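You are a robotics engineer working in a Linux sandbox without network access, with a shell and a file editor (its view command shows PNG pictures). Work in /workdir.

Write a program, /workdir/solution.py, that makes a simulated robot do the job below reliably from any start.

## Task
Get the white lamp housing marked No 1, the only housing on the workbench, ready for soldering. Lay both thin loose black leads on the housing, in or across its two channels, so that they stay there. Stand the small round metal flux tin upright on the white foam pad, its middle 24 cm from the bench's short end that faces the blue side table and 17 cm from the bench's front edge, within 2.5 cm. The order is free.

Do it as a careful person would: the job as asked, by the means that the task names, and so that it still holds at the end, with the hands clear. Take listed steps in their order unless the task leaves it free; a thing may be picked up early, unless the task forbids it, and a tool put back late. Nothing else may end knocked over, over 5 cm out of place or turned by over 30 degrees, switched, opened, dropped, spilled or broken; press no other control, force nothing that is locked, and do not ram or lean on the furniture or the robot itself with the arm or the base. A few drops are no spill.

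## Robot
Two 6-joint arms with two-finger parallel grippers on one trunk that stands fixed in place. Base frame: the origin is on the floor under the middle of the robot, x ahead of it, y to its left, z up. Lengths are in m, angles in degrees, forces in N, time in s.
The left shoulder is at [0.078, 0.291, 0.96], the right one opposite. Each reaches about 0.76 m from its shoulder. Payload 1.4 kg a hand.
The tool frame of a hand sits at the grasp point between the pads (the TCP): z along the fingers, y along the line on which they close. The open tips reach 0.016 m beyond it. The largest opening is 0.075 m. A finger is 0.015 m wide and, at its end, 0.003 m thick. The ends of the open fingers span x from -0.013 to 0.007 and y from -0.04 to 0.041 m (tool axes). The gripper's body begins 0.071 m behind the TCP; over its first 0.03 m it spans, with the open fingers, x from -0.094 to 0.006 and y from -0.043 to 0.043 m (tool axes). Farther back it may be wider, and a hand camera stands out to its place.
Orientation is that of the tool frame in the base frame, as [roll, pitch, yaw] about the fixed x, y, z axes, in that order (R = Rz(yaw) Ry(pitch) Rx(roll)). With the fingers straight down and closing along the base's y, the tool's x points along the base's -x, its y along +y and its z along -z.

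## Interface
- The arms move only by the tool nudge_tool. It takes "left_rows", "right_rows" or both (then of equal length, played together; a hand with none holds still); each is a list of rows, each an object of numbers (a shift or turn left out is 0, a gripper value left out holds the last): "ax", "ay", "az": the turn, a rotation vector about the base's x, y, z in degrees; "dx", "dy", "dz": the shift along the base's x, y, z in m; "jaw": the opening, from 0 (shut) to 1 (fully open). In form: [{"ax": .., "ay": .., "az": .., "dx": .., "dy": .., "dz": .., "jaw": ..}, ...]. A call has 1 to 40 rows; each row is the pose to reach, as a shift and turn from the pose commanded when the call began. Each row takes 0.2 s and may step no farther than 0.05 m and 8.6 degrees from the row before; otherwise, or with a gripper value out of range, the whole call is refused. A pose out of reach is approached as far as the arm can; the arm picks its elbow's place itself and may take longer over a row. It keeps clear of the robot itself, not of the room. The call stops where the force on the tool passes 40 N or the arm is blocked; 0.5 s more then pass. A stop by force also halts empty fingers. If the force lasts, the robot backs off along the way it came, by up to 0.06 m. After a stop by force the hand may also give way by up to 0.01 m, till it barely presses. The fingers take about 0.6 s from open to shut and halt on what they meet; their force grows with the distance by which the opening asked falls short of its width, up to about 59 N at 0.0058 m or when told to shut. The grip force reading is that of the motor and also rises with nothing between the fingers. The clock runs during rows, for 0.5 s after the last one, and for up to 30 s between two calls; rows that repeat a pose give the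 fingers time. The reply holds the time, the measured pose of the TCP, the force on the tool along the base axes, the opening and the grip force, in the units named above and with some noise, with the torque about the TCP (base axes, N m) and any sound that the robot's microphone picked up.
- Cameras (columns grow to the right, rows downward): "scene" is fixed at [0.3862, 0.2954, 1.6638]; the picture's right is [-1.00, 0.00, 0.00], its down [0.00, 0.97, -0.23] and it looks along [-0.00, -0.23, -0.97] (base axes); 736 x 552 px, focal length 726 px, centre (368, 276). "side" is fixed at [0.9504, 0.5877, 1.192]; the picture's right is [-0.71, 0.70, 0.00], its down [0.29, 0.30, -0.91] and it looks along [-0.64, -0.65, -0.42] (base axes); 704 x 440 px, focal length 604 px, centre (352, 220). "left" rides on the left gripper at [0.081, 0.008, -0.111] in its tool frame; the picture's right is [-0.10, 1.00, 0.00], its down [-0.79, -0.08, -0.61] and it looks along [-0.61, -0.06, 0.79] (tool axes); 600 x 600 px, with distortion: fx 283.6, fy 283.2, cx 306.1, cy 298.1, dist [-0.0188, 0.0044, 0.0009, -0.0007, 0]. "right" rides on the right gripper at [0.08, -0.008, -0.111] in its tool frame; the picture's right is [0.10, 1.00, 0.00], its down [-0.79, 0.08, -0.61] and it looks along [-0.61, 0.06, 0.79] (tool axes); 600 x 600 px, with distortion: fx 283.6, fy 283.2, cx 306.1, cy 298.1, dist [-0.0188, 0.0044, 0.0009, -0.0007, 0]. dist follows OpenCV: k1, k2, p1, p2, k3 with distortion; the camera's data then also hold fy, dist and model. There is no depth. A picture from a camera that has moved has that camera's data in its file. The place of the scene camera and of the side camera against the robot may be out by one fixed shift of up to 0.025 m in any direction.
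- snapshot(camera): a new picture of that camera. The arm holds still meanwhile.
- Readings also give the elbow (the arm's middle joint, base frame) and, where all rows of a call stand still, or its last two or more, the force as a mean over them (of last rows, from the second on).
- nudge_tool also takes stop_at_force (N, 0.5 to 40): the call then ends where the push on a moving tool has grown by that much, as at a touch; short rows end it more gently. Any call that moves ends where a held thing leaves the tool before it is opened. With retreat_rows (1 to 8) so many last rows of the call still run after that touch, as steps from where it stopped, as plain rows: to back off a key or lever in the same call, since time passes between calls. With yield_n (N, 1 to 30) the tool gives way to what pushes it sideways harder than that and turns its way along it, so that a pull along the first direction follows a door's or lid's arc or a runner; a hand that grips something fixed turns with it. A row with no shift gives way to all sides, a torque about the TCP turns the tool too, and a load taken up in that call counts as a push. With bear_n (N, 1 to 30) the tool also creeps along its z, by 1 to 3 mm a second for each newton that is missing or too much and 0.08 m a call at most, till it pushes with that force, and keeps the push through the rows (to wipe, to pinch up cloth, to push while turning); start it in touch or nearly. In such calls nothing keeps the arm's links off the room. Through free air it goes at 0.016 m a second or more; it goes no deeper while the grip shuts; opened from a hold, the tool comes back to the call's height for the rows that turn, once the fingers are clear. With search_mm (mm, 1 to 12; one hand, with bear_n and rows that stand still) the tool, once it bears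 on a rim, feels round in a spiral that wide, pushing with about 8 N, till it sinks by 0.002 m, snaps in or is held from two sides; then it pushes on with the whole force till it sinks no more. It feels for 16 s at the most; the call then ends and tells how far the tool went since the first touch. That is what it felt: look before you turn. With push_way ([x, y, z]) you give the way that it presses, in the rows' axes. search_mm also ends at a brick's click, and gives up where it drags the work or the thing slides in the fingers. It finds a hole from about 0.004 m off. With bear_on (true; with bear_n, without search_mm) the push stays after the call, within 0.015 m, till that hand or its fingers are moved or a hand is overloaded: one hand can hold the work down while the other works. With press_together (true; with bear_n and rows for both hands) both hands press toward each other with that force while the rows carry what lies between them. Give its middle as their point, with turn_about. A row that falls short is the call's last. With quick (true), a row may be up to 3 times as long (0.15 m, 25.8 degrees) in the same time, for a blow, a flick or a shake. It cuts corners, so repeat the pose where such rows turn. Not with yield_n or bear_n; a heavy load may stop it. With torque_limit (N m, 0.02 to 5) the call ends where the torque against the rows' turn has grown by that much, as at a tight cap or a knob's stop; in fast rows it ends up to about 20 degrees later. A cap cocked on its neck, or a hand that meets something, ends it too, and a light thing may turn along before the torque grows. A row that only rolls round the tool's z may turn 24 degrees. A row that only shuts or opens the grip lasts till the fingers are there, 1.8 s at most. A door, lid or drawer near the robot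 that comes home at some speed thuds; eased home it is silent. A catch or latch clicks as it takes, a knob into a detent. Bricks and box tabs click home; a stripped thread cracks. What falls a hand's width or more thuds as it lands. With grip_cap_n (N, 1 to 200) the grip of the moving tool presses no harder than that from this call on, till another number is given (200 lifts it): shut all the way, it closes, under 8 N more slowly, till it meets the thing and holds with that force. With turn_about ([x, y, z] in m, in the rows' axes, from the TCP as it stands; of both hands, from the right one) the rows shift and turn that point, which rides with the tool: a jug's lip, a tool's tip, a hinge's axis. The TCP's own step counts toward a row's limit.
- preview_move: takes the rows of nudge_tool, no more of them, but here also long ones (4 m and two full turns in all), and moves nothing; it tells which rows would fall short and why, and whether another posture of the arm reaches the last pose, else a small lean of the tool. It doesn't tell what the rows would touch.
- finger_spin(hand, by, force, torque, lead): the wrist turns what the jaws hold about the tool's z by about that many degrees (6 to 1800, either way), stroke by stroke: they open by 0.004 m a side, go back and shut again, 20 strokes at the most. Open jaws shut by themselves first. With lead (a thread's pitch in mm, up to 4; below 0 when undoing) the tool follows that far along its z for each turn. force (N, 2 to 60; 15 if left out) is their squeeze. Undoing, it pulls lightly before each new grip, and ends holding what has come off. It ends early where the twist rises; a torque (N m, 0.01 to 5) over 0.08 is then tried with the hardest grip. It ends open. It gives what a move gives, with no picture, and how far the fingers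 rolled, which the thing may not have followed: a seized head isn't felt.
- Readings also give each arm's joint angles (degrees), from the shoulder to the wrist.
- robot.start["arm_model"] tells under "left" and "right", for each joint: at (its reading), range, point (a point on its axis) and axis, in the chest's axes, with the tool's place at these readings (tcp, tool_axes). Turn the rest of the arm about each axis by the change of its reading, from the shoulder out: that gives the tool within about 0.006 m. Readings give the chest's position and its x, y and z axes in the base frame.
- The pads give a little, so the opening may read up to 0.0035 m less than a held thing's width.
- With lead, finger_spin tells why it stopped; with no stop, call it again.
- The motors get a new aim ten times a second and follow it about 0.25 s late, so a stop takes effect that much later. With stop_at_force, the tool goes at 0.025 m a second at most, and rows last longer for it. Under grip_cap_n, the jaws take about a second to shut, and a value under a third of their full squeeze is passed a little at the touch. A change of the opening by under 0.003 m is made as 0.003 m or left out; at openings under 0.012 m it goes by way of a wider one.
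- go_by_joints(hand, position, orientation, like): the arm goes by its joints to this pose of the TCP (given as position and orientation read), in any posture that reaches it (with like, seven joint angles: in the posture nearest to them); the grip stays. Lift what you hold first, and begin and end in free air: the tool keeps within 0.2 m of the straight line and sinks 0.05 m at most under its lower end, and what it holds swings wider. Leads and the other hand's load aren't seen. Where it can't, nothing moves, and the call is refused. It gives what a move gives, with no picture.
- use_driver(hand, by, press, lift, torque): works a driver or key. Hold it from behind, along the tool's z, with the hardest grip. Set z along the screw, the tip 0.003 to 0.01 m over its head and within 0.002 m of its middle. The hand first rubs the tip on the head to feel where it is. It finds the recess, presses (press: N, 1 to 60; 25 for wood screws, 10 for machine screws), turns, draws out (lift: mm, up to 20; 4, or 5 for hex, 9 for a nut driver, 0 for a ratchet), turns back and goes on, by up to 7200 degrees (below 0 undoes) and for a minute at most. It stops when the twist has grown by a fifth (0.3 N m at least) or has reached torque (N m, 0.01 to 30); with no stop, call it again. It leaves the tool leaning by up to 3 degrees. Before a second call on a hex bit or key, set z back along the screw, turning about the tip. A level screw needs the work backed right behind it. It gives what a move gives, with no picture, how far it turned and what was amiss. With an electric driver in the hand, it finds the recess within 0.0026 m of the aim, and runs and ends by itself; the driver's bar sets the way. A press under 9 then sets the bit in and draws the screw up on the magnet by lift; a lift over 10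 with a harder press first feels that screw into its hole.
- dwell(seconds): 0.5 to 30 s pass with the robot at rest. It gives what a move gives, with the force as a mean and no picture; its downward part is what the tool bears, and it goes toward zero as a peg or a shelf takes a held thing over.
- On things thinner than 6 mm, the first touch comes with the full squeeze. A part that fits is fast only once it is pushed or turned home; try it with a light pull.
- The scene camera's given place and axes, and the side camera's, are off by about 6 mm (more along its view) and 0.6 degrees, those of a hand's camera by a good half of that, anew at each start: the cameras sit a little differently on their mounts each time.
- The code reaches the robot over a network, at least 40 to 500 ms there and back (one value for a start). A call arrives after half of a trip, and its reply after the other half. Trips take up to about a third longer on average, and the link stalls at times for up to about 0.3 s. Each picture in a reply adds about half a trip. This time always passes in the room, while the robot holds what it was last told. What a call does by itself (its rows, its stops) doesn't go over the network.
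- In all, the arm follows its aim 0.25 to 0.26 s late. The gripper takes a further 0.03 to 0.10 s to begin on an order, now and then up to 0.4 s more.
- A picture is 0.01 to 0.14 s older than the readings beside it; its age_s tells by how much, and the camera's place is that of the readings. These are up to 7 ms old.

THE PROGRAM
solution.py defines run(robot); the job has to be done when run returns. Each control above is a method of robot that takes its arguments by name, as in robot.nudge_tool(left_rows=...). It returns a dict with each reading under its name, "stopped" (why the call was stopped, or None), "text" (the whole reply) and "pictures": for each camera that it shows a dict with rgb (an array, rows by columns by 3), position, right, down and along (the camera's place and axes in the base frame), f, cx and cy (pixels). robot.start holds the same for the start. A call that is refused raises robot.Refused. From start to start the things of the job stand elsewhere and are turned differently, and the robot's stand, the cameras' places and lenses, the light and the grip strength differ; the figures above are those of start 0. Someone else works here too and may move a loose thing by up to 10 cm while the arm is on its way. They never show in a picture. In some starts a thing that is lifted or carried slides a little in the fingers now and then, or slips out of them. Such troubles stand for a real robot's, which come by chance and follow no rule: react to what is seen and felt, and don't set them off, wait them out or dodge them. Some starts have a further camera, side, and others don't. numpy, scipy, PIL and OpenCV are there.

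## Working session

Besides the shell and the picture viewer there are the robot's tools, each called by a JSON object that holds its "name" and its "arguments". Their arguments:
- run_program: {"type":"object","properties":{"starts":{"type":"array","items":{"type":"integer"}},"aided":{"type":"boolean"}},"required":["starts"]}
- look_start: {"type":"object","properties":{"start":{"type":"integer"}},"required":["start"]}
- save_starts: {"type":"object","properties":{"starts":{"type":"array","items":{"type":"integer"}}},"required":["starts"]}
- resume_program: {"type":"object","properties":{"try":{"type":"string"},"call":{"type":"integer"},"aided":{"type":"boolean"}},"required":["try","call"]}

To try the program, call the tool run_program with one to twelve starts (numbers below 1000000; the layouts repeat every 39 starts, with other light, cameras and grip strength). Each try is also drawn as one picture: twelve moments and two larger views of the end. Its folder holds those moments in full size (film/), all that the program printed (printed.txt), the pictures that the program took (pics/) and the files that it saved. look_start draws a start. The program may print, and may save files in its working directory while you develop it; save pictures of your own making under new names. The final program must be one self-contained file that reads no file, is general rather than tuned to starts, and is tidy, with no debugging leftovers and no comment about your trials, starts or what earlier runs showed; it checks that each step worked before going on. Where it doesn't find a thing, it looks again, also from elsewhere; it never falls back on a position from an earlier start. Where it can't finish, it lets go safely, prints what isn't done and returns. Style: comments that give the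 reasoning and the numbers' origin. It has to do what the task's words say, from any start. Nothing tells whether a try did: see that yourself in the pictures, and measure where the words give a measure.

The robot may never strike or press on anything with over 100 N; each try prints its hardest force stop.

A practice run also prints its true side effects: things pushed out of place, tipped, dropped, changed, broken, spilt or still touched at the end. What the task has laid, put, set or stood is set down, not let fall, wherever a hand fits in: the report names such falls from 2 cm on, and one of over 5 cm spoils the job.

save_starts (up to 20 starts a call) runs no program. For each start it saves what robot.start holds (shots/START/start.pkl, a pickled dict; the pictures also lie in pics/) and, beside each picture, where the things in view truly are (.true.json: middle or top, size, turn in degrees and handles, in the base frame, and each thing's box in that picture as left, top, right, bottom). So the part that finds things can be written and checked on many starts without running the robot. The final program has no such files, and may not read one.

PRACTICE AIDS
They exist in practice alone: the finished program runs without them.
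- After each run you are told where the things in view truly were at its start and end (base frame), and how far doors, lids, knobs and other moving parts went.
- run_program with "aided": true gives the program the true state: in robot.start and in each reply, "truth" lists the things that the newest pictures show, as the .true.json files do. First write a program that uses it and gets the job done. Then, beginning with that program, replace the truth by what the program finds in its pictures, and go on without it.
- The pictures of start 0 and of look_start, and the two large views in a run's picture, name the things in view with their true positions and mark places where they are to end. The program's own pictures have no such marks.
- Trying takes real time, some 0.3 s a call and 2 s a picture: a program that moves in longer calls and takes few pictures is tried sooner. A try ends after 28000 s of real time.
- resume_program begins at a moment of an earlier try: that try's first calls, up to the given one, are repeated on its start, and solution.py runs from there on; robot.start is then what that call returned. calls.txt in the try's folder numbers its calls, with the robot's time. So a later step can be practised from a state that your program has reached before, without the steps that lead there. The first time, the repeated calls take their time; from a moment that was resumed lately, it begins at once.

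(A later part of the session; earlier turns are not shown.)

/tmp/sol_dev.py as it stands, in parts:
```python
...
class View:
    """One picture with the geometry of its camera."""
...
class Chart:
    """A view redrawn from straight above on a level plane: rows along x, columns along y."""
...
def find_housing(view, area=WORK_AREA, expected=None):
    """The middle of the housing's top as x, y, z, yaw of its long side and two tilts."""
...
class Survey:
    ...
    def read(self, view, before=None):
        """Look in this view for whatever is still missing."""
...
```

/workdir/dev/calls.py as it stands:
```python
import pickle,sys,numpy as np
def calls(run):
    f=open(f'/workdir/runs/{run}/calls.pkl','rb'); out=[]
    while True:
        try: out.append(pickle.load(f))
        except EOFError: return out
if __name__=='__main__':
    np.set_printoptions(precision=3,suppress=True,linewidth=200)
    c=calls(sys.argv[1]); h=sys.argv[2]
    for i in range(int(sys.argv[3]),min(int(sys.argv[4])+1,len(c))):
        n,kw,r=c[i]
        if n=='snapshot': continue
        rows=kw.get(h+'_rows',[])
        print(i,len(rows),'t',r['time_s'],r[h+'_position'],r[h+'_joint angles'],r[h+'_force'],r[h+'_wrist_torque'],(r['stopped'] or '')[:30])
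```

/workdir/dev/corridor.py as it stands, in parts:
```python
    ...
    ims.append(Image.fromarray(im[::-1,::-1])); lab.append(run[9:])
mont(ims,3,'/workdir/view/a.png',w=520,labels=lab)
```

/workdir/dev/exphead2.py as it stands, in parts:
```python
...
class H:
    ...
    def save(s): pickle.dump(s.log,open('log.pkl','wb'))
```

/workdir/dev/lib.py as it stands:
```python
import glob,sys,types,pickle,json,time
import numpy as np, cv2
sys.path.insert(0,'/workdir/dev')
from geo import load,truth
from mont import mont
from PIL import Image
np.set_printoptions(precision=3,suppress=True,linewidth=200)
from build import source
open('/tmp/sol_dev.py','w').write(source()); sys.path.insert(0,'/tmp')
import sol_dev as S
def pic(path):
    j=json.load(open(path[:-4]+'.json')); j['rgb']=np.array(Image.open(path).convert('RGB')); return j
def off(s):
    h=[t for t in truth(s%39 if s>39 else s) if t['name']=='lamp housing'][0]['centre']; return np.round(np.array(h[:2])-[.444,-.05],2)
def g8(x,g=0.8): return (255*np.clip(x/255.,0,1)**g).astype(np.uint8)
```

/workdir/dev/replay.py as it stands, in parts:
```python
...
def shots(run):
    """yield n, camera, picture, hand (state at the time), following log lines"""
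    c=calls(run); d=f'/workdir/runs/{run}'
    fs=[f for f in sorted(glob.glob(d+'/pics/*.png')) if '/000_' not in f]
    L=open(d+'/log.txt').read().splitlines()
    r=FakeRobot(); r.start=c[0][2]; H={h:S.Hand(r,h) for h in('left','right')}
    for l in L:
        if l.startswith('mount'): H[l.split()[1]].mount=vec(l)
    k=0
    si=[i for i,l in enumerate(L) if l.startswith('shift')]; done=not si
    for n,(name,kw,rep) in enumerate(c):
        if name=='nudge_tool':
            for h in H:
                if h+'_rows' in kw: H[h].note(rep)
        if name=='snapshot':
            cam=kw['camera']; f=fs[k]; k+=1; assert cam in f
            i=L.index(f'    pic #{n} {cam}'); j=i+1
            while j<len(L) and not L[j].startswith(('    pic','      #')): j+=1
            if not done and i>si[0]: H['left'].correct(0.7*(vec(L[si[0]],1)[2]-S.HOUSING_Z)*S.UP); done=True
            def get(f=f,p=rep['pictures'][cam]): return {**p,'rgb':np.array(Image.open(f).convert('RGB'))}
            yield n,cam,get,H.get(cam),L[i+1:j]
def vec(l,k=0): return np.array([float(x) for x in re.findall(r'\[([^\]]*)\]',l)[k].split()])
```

{"name": "run_program", "arguments": {"starts": [216,217,218,219,220,221,222,223,224,225]}}

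```text
start 216: the program ran to its end; ended at 223 s after 119 calls; force stops 0; side effects: connector lead was let fall 3 cm into its place; picture: runs/022_start216/film.png
truly, at the start (base frame, m): connector lead middle [0.586, 0.087, 0.767], turned -155.0 degrees; lamp housing middle [0.444, -0.05, 0.786], turned -88.0 degrees; connector lead middle [0.509, 0.164, 0.764], turned -180.0 degrees; flux tin middle [0.582, -0.109, 0.783], turned -70.0 degrees; white foam pad top [0.56, 0.21, 0.762], turned -90.0 degrees; led strip middle [0.443, -0.23, 0.761], turned -90.0 degrees; led strip middle [0.478, -0.222, 0.762], turned -91.0 degrees; led strip middle [0.487, -0.217, 0.766], turned -90.0 degrees; led strip middle [0.492, -0.196, 0.761], turned 87.0 degrees; led strip middle [0.452, -0.26, 0.763], turned 94.0 degrees; led strip middle [0.461, -0.261, 0.764], turned -88.0 degrees; led strip middle [0.478, -0.248, 0.766], turned -90.0 degrees; led strip middle [0.503, -0.222, 0.763], turned 89.0 degrees; led strip middle [0.516, -0.219, 0.761], turned -90.0 degrees; led strip middle [0.518, -0.231, 0.765], turned 106.0 degrees; led strip middle [0.526, -0.216, 0.763], turned -92.0 degrees
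truly, at the end (base frame, m): connector lead middle [0.434, -0.063, 0.811], turned -148.0 degrees; lamp housing middle [0.444, -0.049, 0.786], turned -88.0 degrees; connector lead middle [0.443, -0.006, 0.811], turned -171.0 degrees; flux tin middle [0.56, 0.163, 0.773], turned -115.0 degrees; white foam pad top [0.56, 0.21, 0.762], turned -90.0 degrees; board offcut middle [0.449, -0.451, 0.761], turned 173.0 degrees; board offcut middle [0.472, -0.469, 0.761], turned -96.0 degrees; board offcut middle [0.481, -0.487, 0.761], turned -124.0 degrees; board offcut middle [0.473, -0.373, 0.761], turned -176.0 degrees; wire stripper handle middle [0.497, -0.389, 0.765], turned to -0.0 degrees (shut 38.0, open 0.0); insulation scrap middle [0.459, -0.338, 0.761], turned -107.0 degrees; insulation scrap middle [0.478, -0.346, 0.761], turned -70.0 degrees; led strip panel middle [0.536, -0.586, 0.761], turned -95.0 degrees; tip thermometer middle [0.505, -0.745, 0.775], turned -90.0 degrees; led strip middle [0.452, -0.26, 0.763], turned 94.0 degrees; led strip middle [0.461, -0.261, 0.764], turned -88.0 degrees
truly, parts that move: wire stripper handle turns from 38 (shut) to 0 (open) degrees: -0 at the start, -0 to -0 on the way, -0 at the end; housing carton front flap turns from 0 (shut) to 130 (open) degrees: -0 at the start, -0 to -0 on the way, -0 at the end
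Setback: forced drop lead 0.87
Setback: the thing slipped from the fingers
Done: both leads lie on the housing and the tin stands at its place.

start 217: the program ran to its end; ended at 367 s after 217 calls; force stops 0; side effects: none; picture: runs/022_start217/film.png
truly, at the start (base frame, m): connector lead middle [0.58, 0.117, 0.767], turned 42.0 degrees; lamp housing middle [0.494, -0.05, 0.786], turned -88.0 degrees; connector lead middle [0.546, 0.265, 0.764], turned -49.0 degrees; flux tin middle [0.632, -0.109, 0.783], turned -70.0 degrees; white foam pad top [0.61, 0.21, 0.762], turned -90.0 degrees; led strip middle [0.493, -0.23, 0.761], turned -90.0 degrees; led strip middle [0.502, -0.26, 0.763], turned 94.0 degrees; led strip middle [0.528, -0.222, 0.762], turned -91.0 degrees; led strip middle [0.511, -0.261, 0.764], turned -88.0 degrees; led strip middle [0.537, -0.217, 0.766], turned -90.0 degrees; led strip middle [0.542, -0.196, 0.761], turned 87.0 degrees; led strip middle [0.528, -0.248, 0.766], turned -90.0 degrees; soldering iron plug middle [0.509, 0.2, 0.665], turned -90.0 degrees; led strip middle [0.553, -0.222, 0.763], turned 89.0 degrees; soldering iron switch middle [0.509, 0.1, 0.669], turned to 11.0 degrees (shut -11.0, open 11.0); led strip middle [0.566, -0.219, 0.761], turned -90.0 degrees
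truly, at the end (base frame, m): connector lead middle [0.446, -0.018, 0.813], turned -136.0 degrees; lamp housing middle [0.47, -0.058, 0.786], turned -72.0 degrees; connector lead middle [0.462, -0.06, 0.81], turned -153.0 degrees; flux tin middle [0.616, 0.158, 0.773], turned -69.0 degrees; white foam pad top [0.61, 0.21, 0.762], turned -90.0 degrees; board offcut middle [0.499, -0.451, 0.761], turned 173.0 degrees; board offcut middle [0.522, -0.469, 0.761], turned -96.0 degrees; board offcut middle [0.531, -0.487, 0.761], turned -124.0 degrees; board offcut middle [0.523, -0.373, 0.761], turned -176.0 degrees; insulation scrap middle [0.509, -0.338, 0.761], turned -107.0 degrees; wire stripper handle middle [0.547, -0.389, 0.765], turned to -0.0 degrees (shut 38.0, open 0.0); led strip panel middle [0.586, -0.586, 0.761], turned -95.0 degrees
truly, parts that move: soldering iron switch turns from -11 (shut) to 11 (open) degrees: 11 at the start, 11 to 11 on the way, 11 at the end; wire stripper handle turns from 38 (shut) to 0 (open) degrees: -0 at the start, -0 to -0 on the way, -0 at the end; housing carton front flap turns from 0 (shut) to 130 (open) degrees: -0 at the start, -0 to -0 on the way, -0 at the end
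Setback: forced drop lead 0.65
Setback: forced drop tin 0.44
Setback: the fingers didn't close on a lead
Setback: the housing isn't where it was
Done: both leads lie on the housing and the tin stands at its place.

start 218: the program ran to its end; ended at 269 s after 140 calls; force stops 0; side effects: none; picture: runs/022_start218/film.png
truly, at the start (base frame, m): connector lead middle [0.535, 0.031, 0.766], turned 8.0 degrees; lamp housing middle [0.494, -0.1, 0.786], turned -88.0 degrees; connector lead middle [0.63, 0.162, 0.764], turned -120.0 degrees; flux tin middle [0.632, -0.159, 0.783], turned -70.0 degrees; white foam pad top [0.61, 0.16, 0.762], turned -90.0 degrees; led strip middle [0.493, -0.28, 0.761], turned -90.0 degrees; led strip middle [0.528, -0.272, 0.762], turned -91.0 degrees; led strip middle [0.502, -0.31, 0.763], turned 94.0 degrees; led strip middle [0.537, -0.267, 0.766], turned -90.0 degrees; led strip middle [0.542, -0.246, 0.761], turned 87.0 degrees; led strip middle [0.511, -0.311, 0.764], turned -88.0 degrees; led strip middle [0.528, -0.298, 0.766], turned -90.0 degrees; led strip middle [0.552, -0.272, 0.763], turned 89.0 degrees; led strip middle [0.566, -0.269, 0.761], turned -90.0 degrees; led strip middle [0.568, -0.281, 0.765], turned 106.0 degrees; led strip middle [0.576, -0.266, 0.763], turned -92.0 degrees
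truly, at the end (base frame, m): connector lead middle [0.495, -0.087, 0.813], turned -160.0 degrees; lamp housing middle [0.494, -0.1, 0.786], turned -88.0 degrees; connector lead middle [0.498, -0.113, 0.811], turned -174.0 degrees; flux tin middle [0.614, 0.113, 0.773], turned -45.0 degrees; white foam pad top [0.61, 0.16, 0.762], turned -90.0 degrees; board offcut middle [0.499, -0.501, 0.761], turned 173.0 degrees; board offcut middle [0.522, -0.519, 0.761], turned -96.0 degrees; board offcut middle [0.531, -0.537, 0.761], turned -124.0 degrees; board offcut middle [0.523, -0.423, 0.761], turned -176.0 degrees; wire stripper handle middle [0.547, -0.439, 0.765], turned to -0.0 degrees (shut 38.0, open 0.0); insulation scrap middle [0.528, -0.396, 0.761], turned -70.0 degrees
truly, parts that move: wire stripper handle turns from 38 (shut) to 0 (open) degrees: -0 at the start, -0 to -0 on the way, -0 at the end; soldering iron switch turns from -11 (shut) to 11 (open) degrees: 11 at the start, 11 to 11 on the way, 11 at the end; housing carton front flap turns from 0 (shut) to 130 (open) degrees: -0 at the start, -0 to -0 on the way, -0 at the end
Setback: forced drop lead 0.61
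Setback: the thing slipped from the fingers
Done: both leads lie on the housing and the tin stands at its place.

start 219: the program ran to its end; ended at 243 s after 145 calls; force stops 0; side effects: connector lead was let fall 3 cm into its place; picture: runs/022_start219/film.png
truly, at the start (base frame, m): connector lead middle [0.535, 0.122, 0.766], turned 24.0 degrees; lamp housing middle [0.494, 0.0, 0.786], turned -88.0 degrees; connector lead middle [0.662, 0.22, 0.765], turned -53.0 degrees; flux tin middle [0.632, -0.059, 0.783], turned -70.0 degrees; white foam pad top [0.61, 0.26, 0.762], turned -90.0 degrees; led strip middle [0.493, -0.18, 0.761], turned -90.0 degrees; led strip middle [0.502, -0.21, 0.763], turned 94.0 degrees; led strip middle [0.511, -0.211, 0.764], turned -88.0 degrees; led strip middle [0.528, -0.172, 0.762], turned -91.0 degrees; led strip middle [0.537, -0.167, 0.766], turned -90.0 degrees; led strip middle [0.528, -0.198, 0.766], turned -90.0 degrees; led strip middle [0.542, -0.146, 0.761], turned 87.0 degrees; led strip middle [0.553, -0.172, 0.763], turned 89.0 degrees; led strip middle [0.566, -0.169, 0.761], turned -90.0 degrees; led strip middle [0.568, -0.181, 0.765], turned 106.0 degrees; led strip middle [0.576, -0.166, 0.763], turned -92.0 degrees
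truly, at the end (base frame, m): connector lead middle [0.473, 0.034, 0.81], turned 33.0 degrees; lamp housing middle [0.481, 0.001, 0.786], turned -94.0 degrees; connector lead middle [0.48, -0.041, 0.81], turned -14.0 degrees; flux tin middle [0.62, 0.214, 0.773], turned 20.0 degrees; white foam pad top [0.61, 0.26, 0.762], turned -90.0 degrees; board offcut middle [0.499, -0.401, 0.761], turned 173.0 degrees; board offcut middle [0.522, -0.419, 0.761], turned -96.0 degrees; board offcut middle [0.531, -0.437, 0.761], turned -124.0 degrees; led strip panel middle [0.586, -0.536, 0.761], turned -95.0 degrees; board offcut middle [0.523, -0.323, 0.761], turned -176.0 degrees
truly, parts that move: housing carton front flap turns from 0 (shut) to 130 (open) degrees: -0 at the start, -0 to -0 on the way, -0 at the end
Setback: forced drop lead 0.87
Setback: forced drop tin 0.43
Setback: the thing slipped from the fingers
Done: both leads lie on the housing and the tin stands at its place.

start 220: the program ran to its end; ended at 257 s after 139 calls; force stops 0; side effects: none; picture: runs/022_start220/film.png
truly, at the start (base frame, m): connector lead middle [0.508, 0.171, 0.767], turned 25.0 degrees; lamp housing middle [0.394, 0.0, 0.786], turned -88.0 degrees; connector lead middle [0.472, 0.231, 0.764], turned 151.0 degrees; flux tin middle [0.532, -0.059, 0.783], turned -70.0 degrees; white foam pad top [0.51, 0.26, 0.762], turned -90.0 degrees; led strip middle [0.393, -0.18, 0.761], turned -90.0 degrees; led strip middle [0.442, -0.146, 0.761], turned 87.0 degrees; led strip middle [0.428, -0.172, 0.762], turned -91.0 degrees; led strip middle [0.437, -0.167, 0.766], turned -90.0 degrees; led strip middle [0.402, -0.21, 0.763], turned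 94.0 degrees; led strip middle [0.411, -0.211, 0.764], turned -88.0 degrees; led strip middle [0.428, -0.198, 0.766], turned -90.0 degrees; led strip middle [0.453, -0.172, 0.763], turned 89.0 degrees; led strip middle [0.466, -0.169, 0.761], turned -90.0 degrees; led strip middle [0.468, -0.181, 0.765], turned 106.0 degrees; led strip middle [0.476, -0.166, 0.763], turned -92.0 degrees
truly, at the end (base frame, m): connector lead middle [0.429, -0.003, 0.814], turned 40.0 degrees; lamp housing middle [0.394, 0.0, 0.786], turned -88.0 degrees; connector lead middle [0.391, 0.032, 0.81], turned -167.0 degrees; flux tin middle [0.513, 0.215, 0.773], turned -57.0 degrees; white foam pad top [0.51, 0.26, 0.762], turned -90.0 degrees; board offcut middle [0.399, -0.401, 0.761], turned 173.0 degrees; board offcut middle [0.431, -0.437, 0.761], turned -124.0 degrees; board offcut middle [0.422, -0.419, 0.761], turned -96.0 degrees; insulation scrap middle [0.401, -0.373, 0.761], turned -144.0 degrees; led strip panel middle [0.486, -0.536, 0.761], turned -95.0 degrees; tip thermometer middle [0.455, -0.695, 0.775], turned -90.0 degrees; insulation scrap middle [0.442, -0.388, 0.761], turned -122.0 degrees; insulation scrap middle [0.395, -0.33, 0.761], turned -178.0 degrees; insulation scrap middle [0.416, -0.317, 0.761], turned -170.0 degrees; board offcut middle [0.423, -0.323, 0.761], turned -176.0 degrees; wire stripper handle middle [0.447, -0.339, 0.765], turned to -0.0 degrees (shut 38.0, open 0.0)
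truly, parts that move: wire stripper handle turns from 38 (shut) to 0 (open) degrees: -0 at the start, -0 to -0 on the way, -0 at the end; housing carton front flap turns from 0 (shut) to 130 (open) degrees: -0 at the start, -0 to -0 on the way, -0 at the end
Setback: forced drop lead 0.41
Setback: forced drop tin 0.22
Setback: the fingers didn't close on the tin's wall
Done: both leads lie on the housing and the tin stands at its place.

start 221: the program ran to its end; ended at 247 s after 145 calls; force stops 0; side effects: none; picture: runs/022_start221/film.png
truly, at the start (base frame, m): connector lead middle [0.598, 0.121, 0.767], turned -74.0 degrees; lamp housing middle [0.444, -0.05, 0.786], turned -88.0 degrees; connector lead middle [0.543, 0.265, 0.764], turned 143.0 degrees; flux tin middle [0.582, -0.109, 0.783], turned -70.0 degrees; white foam pad top [0.56, 0.21, 0.762], turned -90.0 degrees; led strip middle [0.443, -0.23, 0.761], turned -90.0 degrees; led strip middle [0.478, -0.222, 0.762], turned -91.0 degrees; led strip middle [0.492, -0.196, 0.761], turned 87.0 degrees; led strip middle [0.487, -0.217, 0.766], turned -90.0 degrees; led strip middle [0.452, -0.26, 0.763], turned 94.0 degrees; led strip middle [0.461, -0.261, 0.764], turned -88.0 degrees; led strip middle [0.478, -0.248, 0.766], turned -90.0 degrees; led strip middle [0.503, -0.222, 0.763], turned 89.0 degrees; led strip middle [0.516, -0.219, 0.761], turned -90.0 degrees; led strip middle [0.518, -0.231, 0.765], turned 106.0 degrees; led strip middle [0.526, -0.216, 0.763], turned -92.0 degrees
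truly, at the end (base frame, m): connector lead middle [0.449, -0.074, 0.81], turned 28.0 degrees; lamp housing middle [0.447, -0.05, 0.786], turned -87.0 degrees; connector lead middle [0.438, -0.021, 0.81], turned -176.0 degrees; flux tin middle [0.563, 0.164, 0.773], turned -75.0 degrees; white foam pad top [0.56, 0.21, 0.762], turned -90.0 degrees; board offcut middle [0.449, -0.451, 0.761], turned 173.0 degrees; board offcut middle [0.472, -0.469, 0.761], turned -96.0 degrees; board offcut middle [0.481, -0.487, 0.761], turned -124.0 degrees; board offcut middle [0.473, -0.373, 0.761], turned -176.0 degrees; wire stripper handle middle [0.497, -0.389, 0.765], turned to -0.0 degrees (shut 38.0, open 0.0); insulation scrap middle [0.459, -0.338, 0.761], turned -107.0 degrees; led strip panel middle [0.536, -0.586, 0.761], turned -95.0 degrees; insulation scrap middle [0.478, -0.346, 0.761], turned -70.0 degrees; tip thermometer middle [0.505, -0.745, 0.775], turned -90.0 degrees; led strip middle [0.452, -0.26, 0.763], turned 94.0 degrees; led strip middle [0.461, -0.261, 0.764], turned -88.0 degrees
truly, parts that move: wire stripper handle turns from 38 (shut) to 0 (open) degrees: -0 at the start, -0 to -0 on the way, -0 at the end; housing carton front flap turns from 0 (shut) to 130 (open) degrees: -0 at the start, -0 to -0 on the way, -0 at the end
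Setback: forced drop lead 0.60
Setback: forced drop tin 0.21
Done: both leads lie on the housing and the tin stands at its place.

start 222: the program ran to its end; ended at 324 s after 155 calls; force stops 0; side effects: none; picture: runs/022_start222/film.png
truly, at the start (base frame, m): connector lead middle [0.498, 0.187, 0.767], turned -150.0 degrees; lamp housing middle [0.444, -0.05, 0.786], turned -88.0 degrees; connector lead middle [0.531, 0.094, 0.764], turned -161.0 degrees; flux tin middle [0.582, -0.109, 0.783], turned -70.0 degrees; white foam pad top [0.56, 0.21, 0.762], turned -90.0 degrees; led strip middle [0.443, -0.23, 0.761], turned -90.0 degrees; led strip middle [0.478, -0.222, 0.762], turned -91.0 degrees; led strip middle [0.487, -0.217, 0.766], turned -90.0 degrees; led strip middle [0.452, -0.26, 0.763], turned 94.0 degrees; led strip middle [0.492, -0.196, 0.761], turned 87.0 degrees; led strip middle [0.461, -0.261, 0.764], turned -88.0 degrees; led strip middle [0.478, -0.248, 0.766], turned -90.0 degrees; led strip middle [0.503, -0.222, 0.763], turned 89.0 degrees; led strip middle [0.516, -0.219, 0.761], turned -90.0 degrees; led strip middle [0.518, -0.231, 0.765], turned 106.0 degrees; led strip middle [0.526, -0.216, 0.763], turned -92.0 degrees
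truly, at the end (base frame, m): connector lead middle [0.422, -0.064, 0.814], turned -147.0 degrees; lamp housing middle [0.433, -0.051, 0.786], turned -86.0 degrees; connector lead middle [0.436, -0.041, 0.813], turned 164.0 degrees; flux tin middle [0.567, 0.162, 0.773], turned -62.0 degrees; white foam pad top [0.56, 0.21, 0.762], turned -90.0 degrees; board offcut middle [0.449, -0.451, 0.761], turned 173.0 degrees; board offcut middle [0.472, -0.469, 0.761], turned -96.0 degrees; board offcut middle [0.481, -0.487, 0.761], turned -124.0 degrees; board offcut middle [0.473, -0.373, 0.761], turned -176.0 degrees; wire stripper handle middle [0.497, -0.389, 0.765], turned to -0.0 degrees (shut 38.0, open 0.0); led strip panel middle [0.536, -0.586, 0.761], turned -95.0 degrees; tip thermometer middle [0.505, -0.745, 0.775], turned -90.0 degrees; led strip middle [0.452, -0.26, 0.763], turned 94.0 degrees; led strip middle [0.461, -0.261, 0.764], turned -88.0 degrees; wire stripper middle [0.562, -0.388, 0.764], turned -88.0 degrees; led strip middle [0.443, -0.23, 0.761], turned -90.0 degrees
truly, parts that move: wire stripper handle turns from 38 (shut) to 0 (open) degrees: -0 at the start, -0 to -0 on the way, -0 at the end; soldering iron switch turns from -11 (shut) to 11 (open) degrees: 11 at the start, 11 to 11 on the way, 11 at the end
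Setback: forced drop lead 0.54
Setback: forced drop tin 0.56
Setback: no hand can get at a lead
Setback: no hand can get at a lead
Setback: no hand can get at a lead
Setback: no hand can get at a lead
Setback: no hand can get at a lead
Setback: no hand can get at a lead
Not done: 1 of the 2 leads are seen on the housing

start 223: the program ran to its end; ended at 626 s after 305 calls; force stops 0; side effects: connector lead was let fall 4 cm into its place; picture: runs/022_start223/film.png
truly, at the start (base frame, m): connector lead middle [0.504, 0.106, 0.767], turned 156.0 degrees; lamp housing middle [0.444, -0.05, 0.786], turned -88.0 degrees; connector lead middle [0.635, 0.182, 0.766], turned -130.0 degrees; flux tin middle [0.582, -0.109, 0.783], turned -70.0 degrees; white foam pad top [0.56, 0.21, 0.762], turned -90.0 degrees; led strip middle [0.443, -0.23, 0.761], turned -90.0 degrees; led strip middle [0.478, -0.222, 0.762], turned -91.0 degrees; led strip middle [0.492, -0.196, 0.761], turned 87.0 degrees; led strip middle [0.487, -0.217, 0.766], turned -90.0 degrees; led strip middle [0.452, -0.26, 0.763], turned 94.0 degrees; led strip middle [0.461, -0.261, 0.764], turned -88.0 degrees; led strip middle [0.478, -0.248, 0.766], turned -90.0 degrees; led strip middle [0.503, -0.222, 0.763], turned 89.0 degrees; led strip middle [0.516, -0.219, 0.761], turned -90.0 degrees; led strip middle [0.518, -0.231, 0.765], turned 106.0 degrees; led strip middle [0.526, -0.216, 0.763], turned -92.0 degrees
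truly, at the end (base frame, m): connector lead middle [0.478, -0.012, 0.766], turned -179.0 degrees; lamp housing middle [0.422, -0.06, 0.786], turned -58.0 degrees; connector lead middle [0.465, 0.007, 0.763], turned 133.0 degrees; flux tin middle [0.562, 0.157, 0.773], turned -45.0 degrees; white foam pad top [0.56, 0.21, 0.762], turned -90.0 degrees; board offcut middle [0.449, -0.451, 0.761], turned 173.0 degrees; board offcut middle [0.472, -0.469, 0.761], turned -96.0 degrees; board offcut middle [0.481, -0.487, 0.761], turned -124.0 degrees; board offcut middle [0.473, -0.373, 0.761], turned -176.0 degrees; wire stripper handle middle [0.497, -0.389, 0.765], turned to -0.0 degrees (shut 38.0, open 0.0); insulation scrap middle [0.459, -0.338, 0.761], turned -107.0 degrees; insulation scrap middle [0.474, -0.353, 0.761], turned -92.0 degrees; led strip panel middle [0.536, -0.586, 0.761], turned -95.0 degrees; insulation scrap middle [0.478, -0.346, 0.761], turned -70.0 degrees; insulation scrap middle [0.508, -0.354, 0.761], turned -39.0 degrees; tip thermometer middle [0.505, -0.745, 0.775], turned -90.0 degrees
truly, parts that move: wire stripper handle turns from 38 (shut) to 0 (open) degrees: -0 at the start, -0 to -0 on the way, -0 at the end; soldering iron switch turns from -11 (shut) to 11 (open) degrees: 11 at the start, 11 to 11 on the way, 11 at the end; housing carton front flap turns from 0 (shut) to 130 (open) degrees: -0 at the start, -0 to -0 on the way, -0 at the end
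Setback: forced drop lead 0.56
Setback: the fingers didn't close on a lead
Setback: the fingers didn't close on a lead
Setback: the lead is held too near its end
Setback: the fingers didn't close on a lead
Setback: the lead isn't where it was
Setback: the fingers didn't close on a lead
Setback: the lead isn't where it was
Setback: forced drop tin 0.42
Not done: a lead wasn't found; 0 of the 2 leads are seen on the housing

start 224: the program ran to its end; ended at 383 s after 146 calls; force stops 0; side effects: none; picture: runs/022_start224/film.png
truly, at the start (base frame, m): connector lead middle [0.513, 0.117, 0.767], turned -168.0 degrees; lamp housing middle [0.444, 0.0, 0.786], turned -88.0 degrees; connector lead middle [0.505, 0.179, 0.764], turned -163.0 degrees; flux tin middle [0.582, -0.059, 0.783], turned -70.0 degrees; white foam pad top [0.56, 0.26, 0.762], turned -90.0 degrees; led strip middle [0.443, -0.18, 0.761], turned -90.0 degrees; led strip middle [0.452, -0.21, 0.763], turned 94.0 degrees; led strip middle [0.478, -0.172, 0.762], turned -91.0 degrees; led strip middle [0.487, -0.167, 0.766], turned -90.0 degrees; led strip middle [0.461, -0.211, 0.764], turned -88.0 degrees; led strip middle [0.492, -0.146, 0.761], turned 87.0 degrees; led strip middle [0.478, -0.198, 0.766], turned -90.0 degrees; led strip middle [0.503, -0.172, 0.763], turned 89.0 degrees; led strip middle [0.516, -0.169, 0.761], turned -90.0 degrees; led strip middle [0.518, -0.181, 0.765], turned 106.0 degrees; led strip middle [0.526, -0.166, 0.763], turned -92.0 degrees
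truly, at the end (base frame, m): connector lead middle [0.426, -0.01, 0.811], turned -168.0 degrees; lamp housing middle [0.443, 0.0, 0.786], turned -88.0 degrees; connector lead middle [0.408, -0.014, 0.798], turned 179.0 degrees; flux tin middle [0.57, 0.217, 0.773], turned -36.0 degrees; white foam pad top [0.56, 0.26, 0.762], turned -90.0 degrees; board offcut middle [0.449, -0.401, 0.761], turned 173.0 degrees; board offcut middle [0.472, -0.419, 0.761], turned -96.0 degrees; board offcut middle [0.481, -0.437, 0.761], turned -124.0 degrees; tip thermometer middle [0.505, -0.695, 0.775], turned -90.0 degrees; insulation scrap middle [0.492, -0.388, 0.761], turned -122.0 degrees; led strip panel middle [0.536, -0.536, 0.761], turned -95.0 degrees; insulation scrap middle [0.466, -0.317, 0.761], turned -170.0 degrees; board offcut middle [0.473, -0.323, 0.761], turned -176.0 degrees; wire stripper handle middle [0.497, -0.339, 0.765], turned to -0.0 degrees (shut 38.0, open 0.0); insulation scrap middle [0.482, -0.312, 0.761], turned -83.0 degrees; insulation scrap middle [0.474, -0.303, 0.761], turned -92.0 degrees
truly, parts that move: wire stripper handle turns from 38 (shut) to 0 (open) degrees: -0 at the start, -0 to -0 on the way, -0 at the end; soldering iron switch turns from -11 (shut) to 11 (open) degrees: 11 at the start, 11 to 11 on the way, 11 at the end; housing carton front flap turns from 0 (shut) to 130 (open) degrees: -0 at the start, -0 to -0 on the way, -0 at the end
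Setback: forced drop lead 0.37
Setback: forced drop tin 0.58
Setback: the lead isn't where it was
Setback: the lead isn't where it was
Setback: no hand can get at a lead
Setback: no hand can get at a lead
Setback: the lead isn't where it was
Setback: no hand can get at a lead
Setback: no hand can get at a lead
Setback: the tin isn't where it was
Not done: 1 of the 2 leads are seen on the housing

start 225: the program ran to its end; ended at 253 s after 153 calls; force stops 0; side effects: none; picture: runs/022_start225/film.png
truly, at the start (base frame, m): connector lead middle [0.571, 0.077, 0.767], turned -154.0 degrees; lamp housing middle [0.444, -0.05, 0.786], turned -88.0 degrees; connector lead middle [0.518, 0.175, 0.764], turned 146.0 degrees; flux tin middle [0.582, -0.109, 0.783], turned -70.0 degrees; white foam pad top [0.56, 0.21, 0.762], turned -90.0 degrees; led strip middle [0.443, -0.23, 0.761], turned -90.0 degrees; led strip middle [0.492, -0.196, 0.761], turned 87.0 degrees; led strip middle [0.478, -0.222, 0.762], turned -91.0 degrees; led strip middle [0.487, -0.217, 0.766], turned -90.0 degrees; led strip middle [0.452, -0.26, 0.763], turned 94.0 degrees; led strip middle [0.478, -0.248, 0.766], turned -90.0 degrees; led strip middle [0.461, -0.261, 0.764], turned -88.0 degrees; led strip middle [0.503, -0.222, 0.763], turned 89.0 degrees; led strip middle [0.516, -0.219, 0.761], turned -90.0 degrees; led strip middle [0.526, -0.216, 0.763], turned -92.0 degrees; led strip middle [0.518, -0.231, 0.765], turned 106.0 degrees
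truly, at the end (base frame, m): connector lead middle [0.43, -0.072, 0.811], turned -153.0 degrees; lamp housing middle [0.444, -0.05, 0.786], turned -88.0 degrees; connector lead middle [0.44, -0.025, 0.81], turned -171.0 degrees; flux tin middle [0.563, 0.172, 0.773], turned -54.0 degrees; white foam pad top [0.56, 0.21, 0.762], turned -90.0 degrees; board offcut middle [0.449, -0.451, 0.761], turned 173.0 degrees; board offcut middle [0.472, -0.469, 0.761], turned -96.0 degrees; board offcut middle [0.481, -0.487, 0.761], turned -124.0 degrees; board offcut middle [0.473, -0.373, 0.761], turned -176.0 degrees; insulation scrap middle [0.459, -0.338, 0.761], turned -107.0 degrees; wire stripper handle middle [0.497, -0.389, 0.765], turned to -0.0 degrees (shut 38.0, open 0.0); led strip panel middle [0.536, -0.586, 0.761], turned -95.0 degrees; tip thermometer middle [0.505, -0.745, 0.775], turned -90.0 degrees; led strip middle [0.452, -0.26, 0.763], turned 94.0 degrees; led strip middle [0.461, -0.261, 0.764], turned -88.0 degrees
truly, parts that move: wire stripper handle turns from 38 (shut) to 0 (open) degrees: -0 at the start, -0 to -0 on the way, -0 at the end; housing carton front flap turns from 0 (shut) to 130 (open) degrees: -0 at the start, -0 to -0 on the way, -0 at the end
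Setback: forced drop lead 0.85
Setback: the lead is held too near its end
Setback: forced drop tin 0.54
Done: both leads lie on the housing and the tin stands at its place.
```

```bash
cd /workdir/dev; cat > seq.py <<'E'
# usage: seq.py RUNGLOBS [max] : survey pictures from above, with what was done after each
from replay import *
rows=[]; mx=int(sys.argv[2]) if len(sys.argv)>2 else 8
for d in sorted(sum([glob.glob('/workdir/runs/'+g) for g in sys.argv[1].split(',')],[])):
    run=d.split('/')[-1]; L=open(d+'/log.txt').read().splitlines(); sh=vec([l for l in L if l.startswith('shift')][0])
    sc=[(n,g,l) for n,cam,g,h,l in shots(run) if cam=='scene'][2:]
    H=S.find_housing(S.View(sc[0][1](),sh)); ims=[]; prev=None
    for n,g,l in sc[1:]:
        ch=S.Chart(S.View(g(),sh),0.79,[H[:2]+[-0.1,-0.13],H[:2]+[0.2,0.2]],0.001); im=np.ascontiguousarray(g8(ch.rgb,0.7)[::-1,::-1])
        if prev is not None and (np.abs(cv2.blur(im,(3,3)).astype(int)-prev).max(2)>40).sum()<30: continue
        prev=cv2.blur(im,(3,3)).astype(int)
        nxt=[x.split()[0] for x in l if ' plan' in x]
        cv2.putText(im,f'{run[9:]} #{n} >{nxt[0] if nxt else ""}',(3,14),0,0.5,(255,0,0),1); ims.append(im)
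    ims=ims[:mx]; ims+=[0*ims[0]]*(-len(ims)%6)
    rows+=[np.hstack(ims[k:k+6]) for k in range(0,len(ims),6)]
w=min(r.shape[1] for r in rows)
Image.fromarray(np.vstack([r[:,:w] for r in rows])).save('/workdir/view/a.png')
E
python3 seq.py '022_start217,022_start219,022_start222' 12
```

```text
(no output)
```

View /workdir/view/a.png

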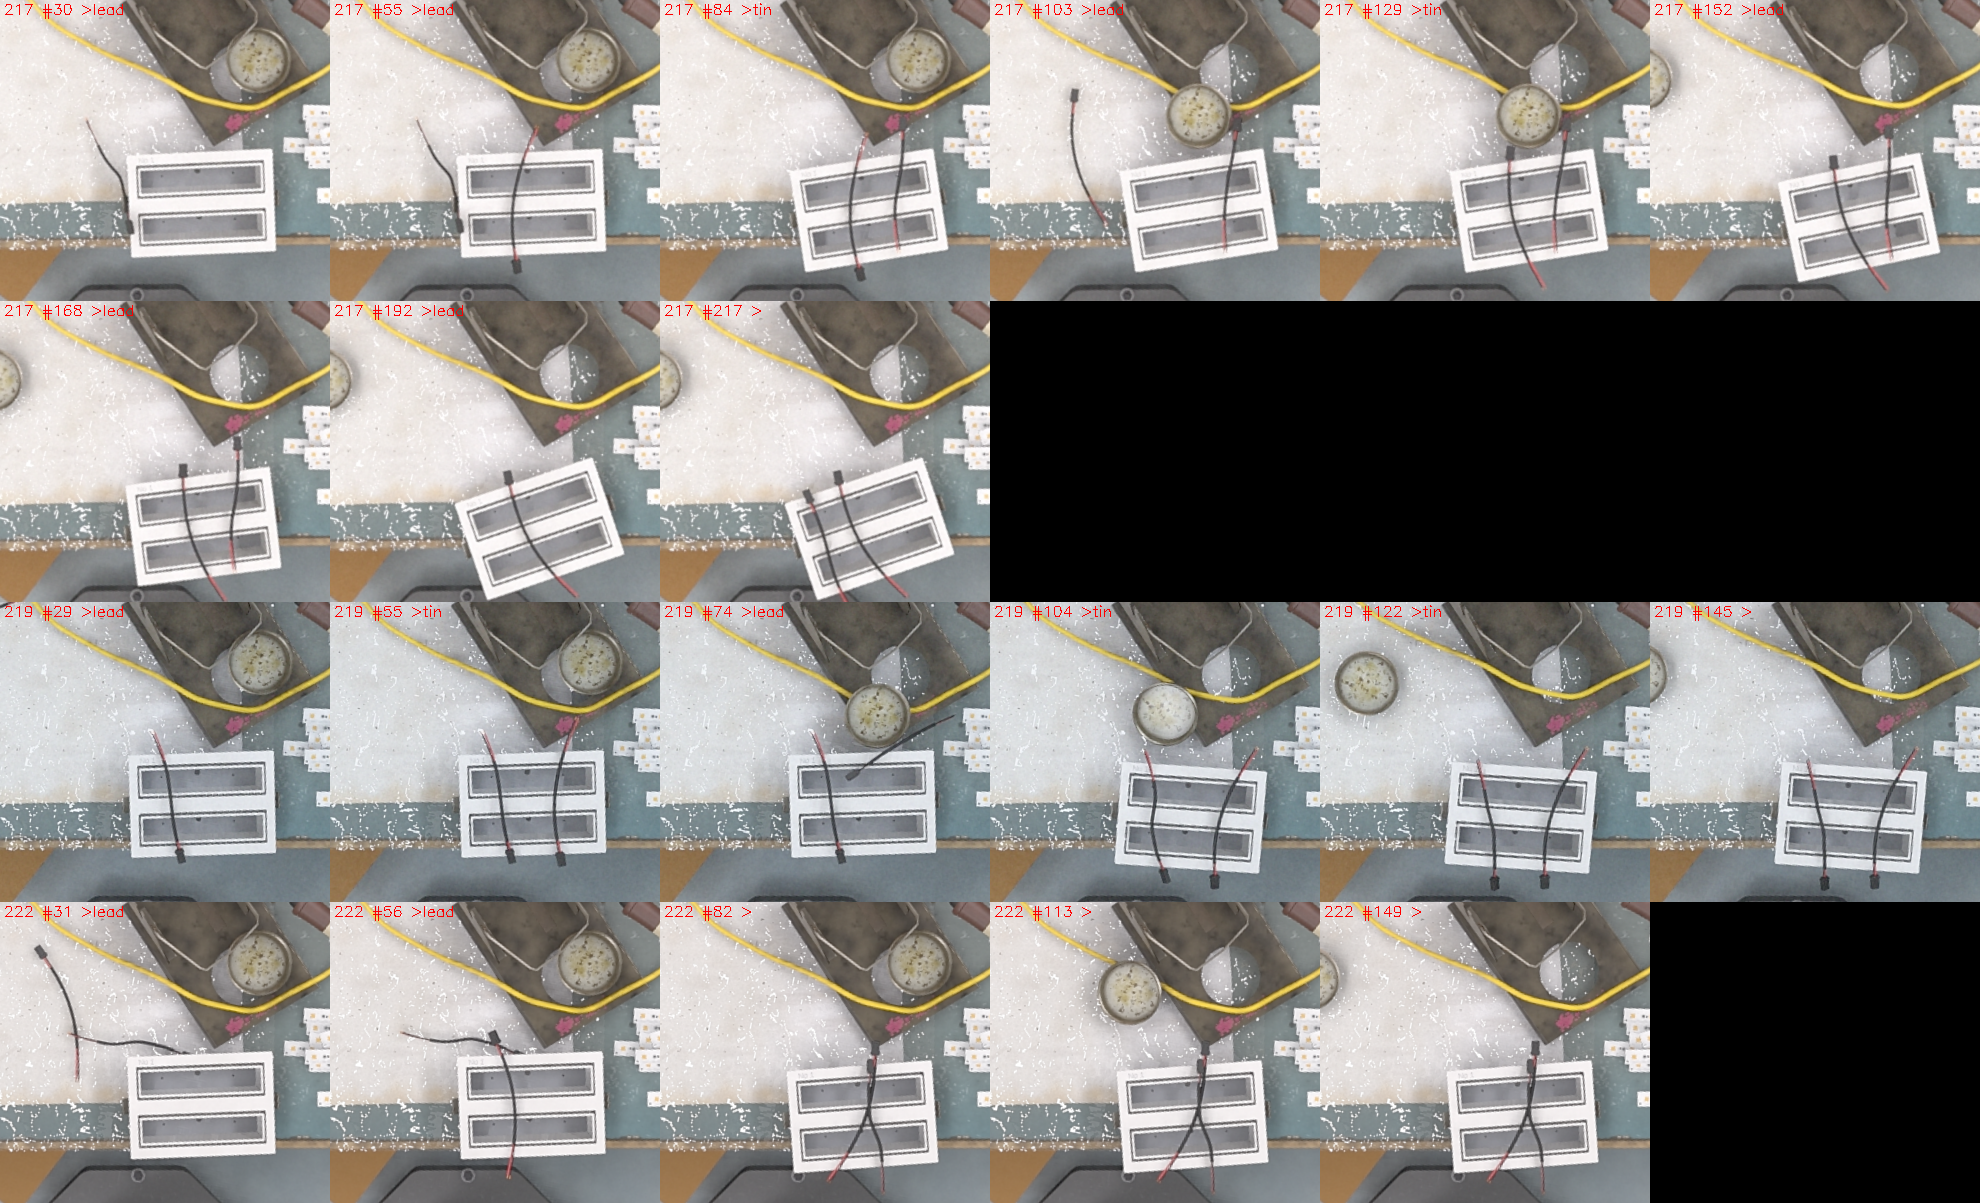

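```bash
cd /workdir/dev; python3 seq.py '022_start223,022_start224,022_start220' 12; cd ..; for r in 216 218 219; do grep -E '^      #|gripped|SETBACK|plan' runs/022_start$r/log.txt | grep -B3 'slipped' | cut -c1-120; done
```

```text
      #67 t121 r [0.5634 -0.0838 0.8103] aim [0.003 0.002 0.011] F [3. 1. -4.] op 0.0035 
      #68 t123 r [0.5523 -0.0985 0.8229] aim [-0.003 -0.001 0.005] F [5. 2. -3.] op 0.0052 
      #70 t124 r [0.5518 -0.0982 0.827] aim [-0.025 0.098 0.047] F [0. 1. -1.] op 0 stopped in row 1 (right hand): the h
SETBACK the thing slipped from the fingers
      #88 t170 r [0.61 -0.1436 0.7964] aim [0.007 -0.001 0.015] F [1. 0. -3.] op 0.0034 
      #89 t171 r [0.597 -0.1562 0.8082] aim [-0.001 -0.003 0.006] F [5. 1. -2.] op 0.0034 
      #91 t174 r [0.5794 -0.1241 0.8731] aim [-0.002 0. 0.002] F [-0. 0. -0.] op 0 stopped in row 6 (right hand): the he
SETBACK the thing slipped from the fingers
      #114 t193 l [0.5856 0.0478 0.8068] aim [0.006 0.001 0.013] F [8. -5. -2.] op 0.0023 
      #115 t194 l [0.5679 0.0525 0.8162] aim [0. -0.003 0.01] F [13. -7. -2.] op 0.0023 
      #117 t198 l [0.611 0.1891 0.8131] aim [0.009 0.056 0.004] F [-0. 0. 0.] op 0 stopped in row 13 (left hand): the he
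SETBACK the thing slipped from the fingers
```

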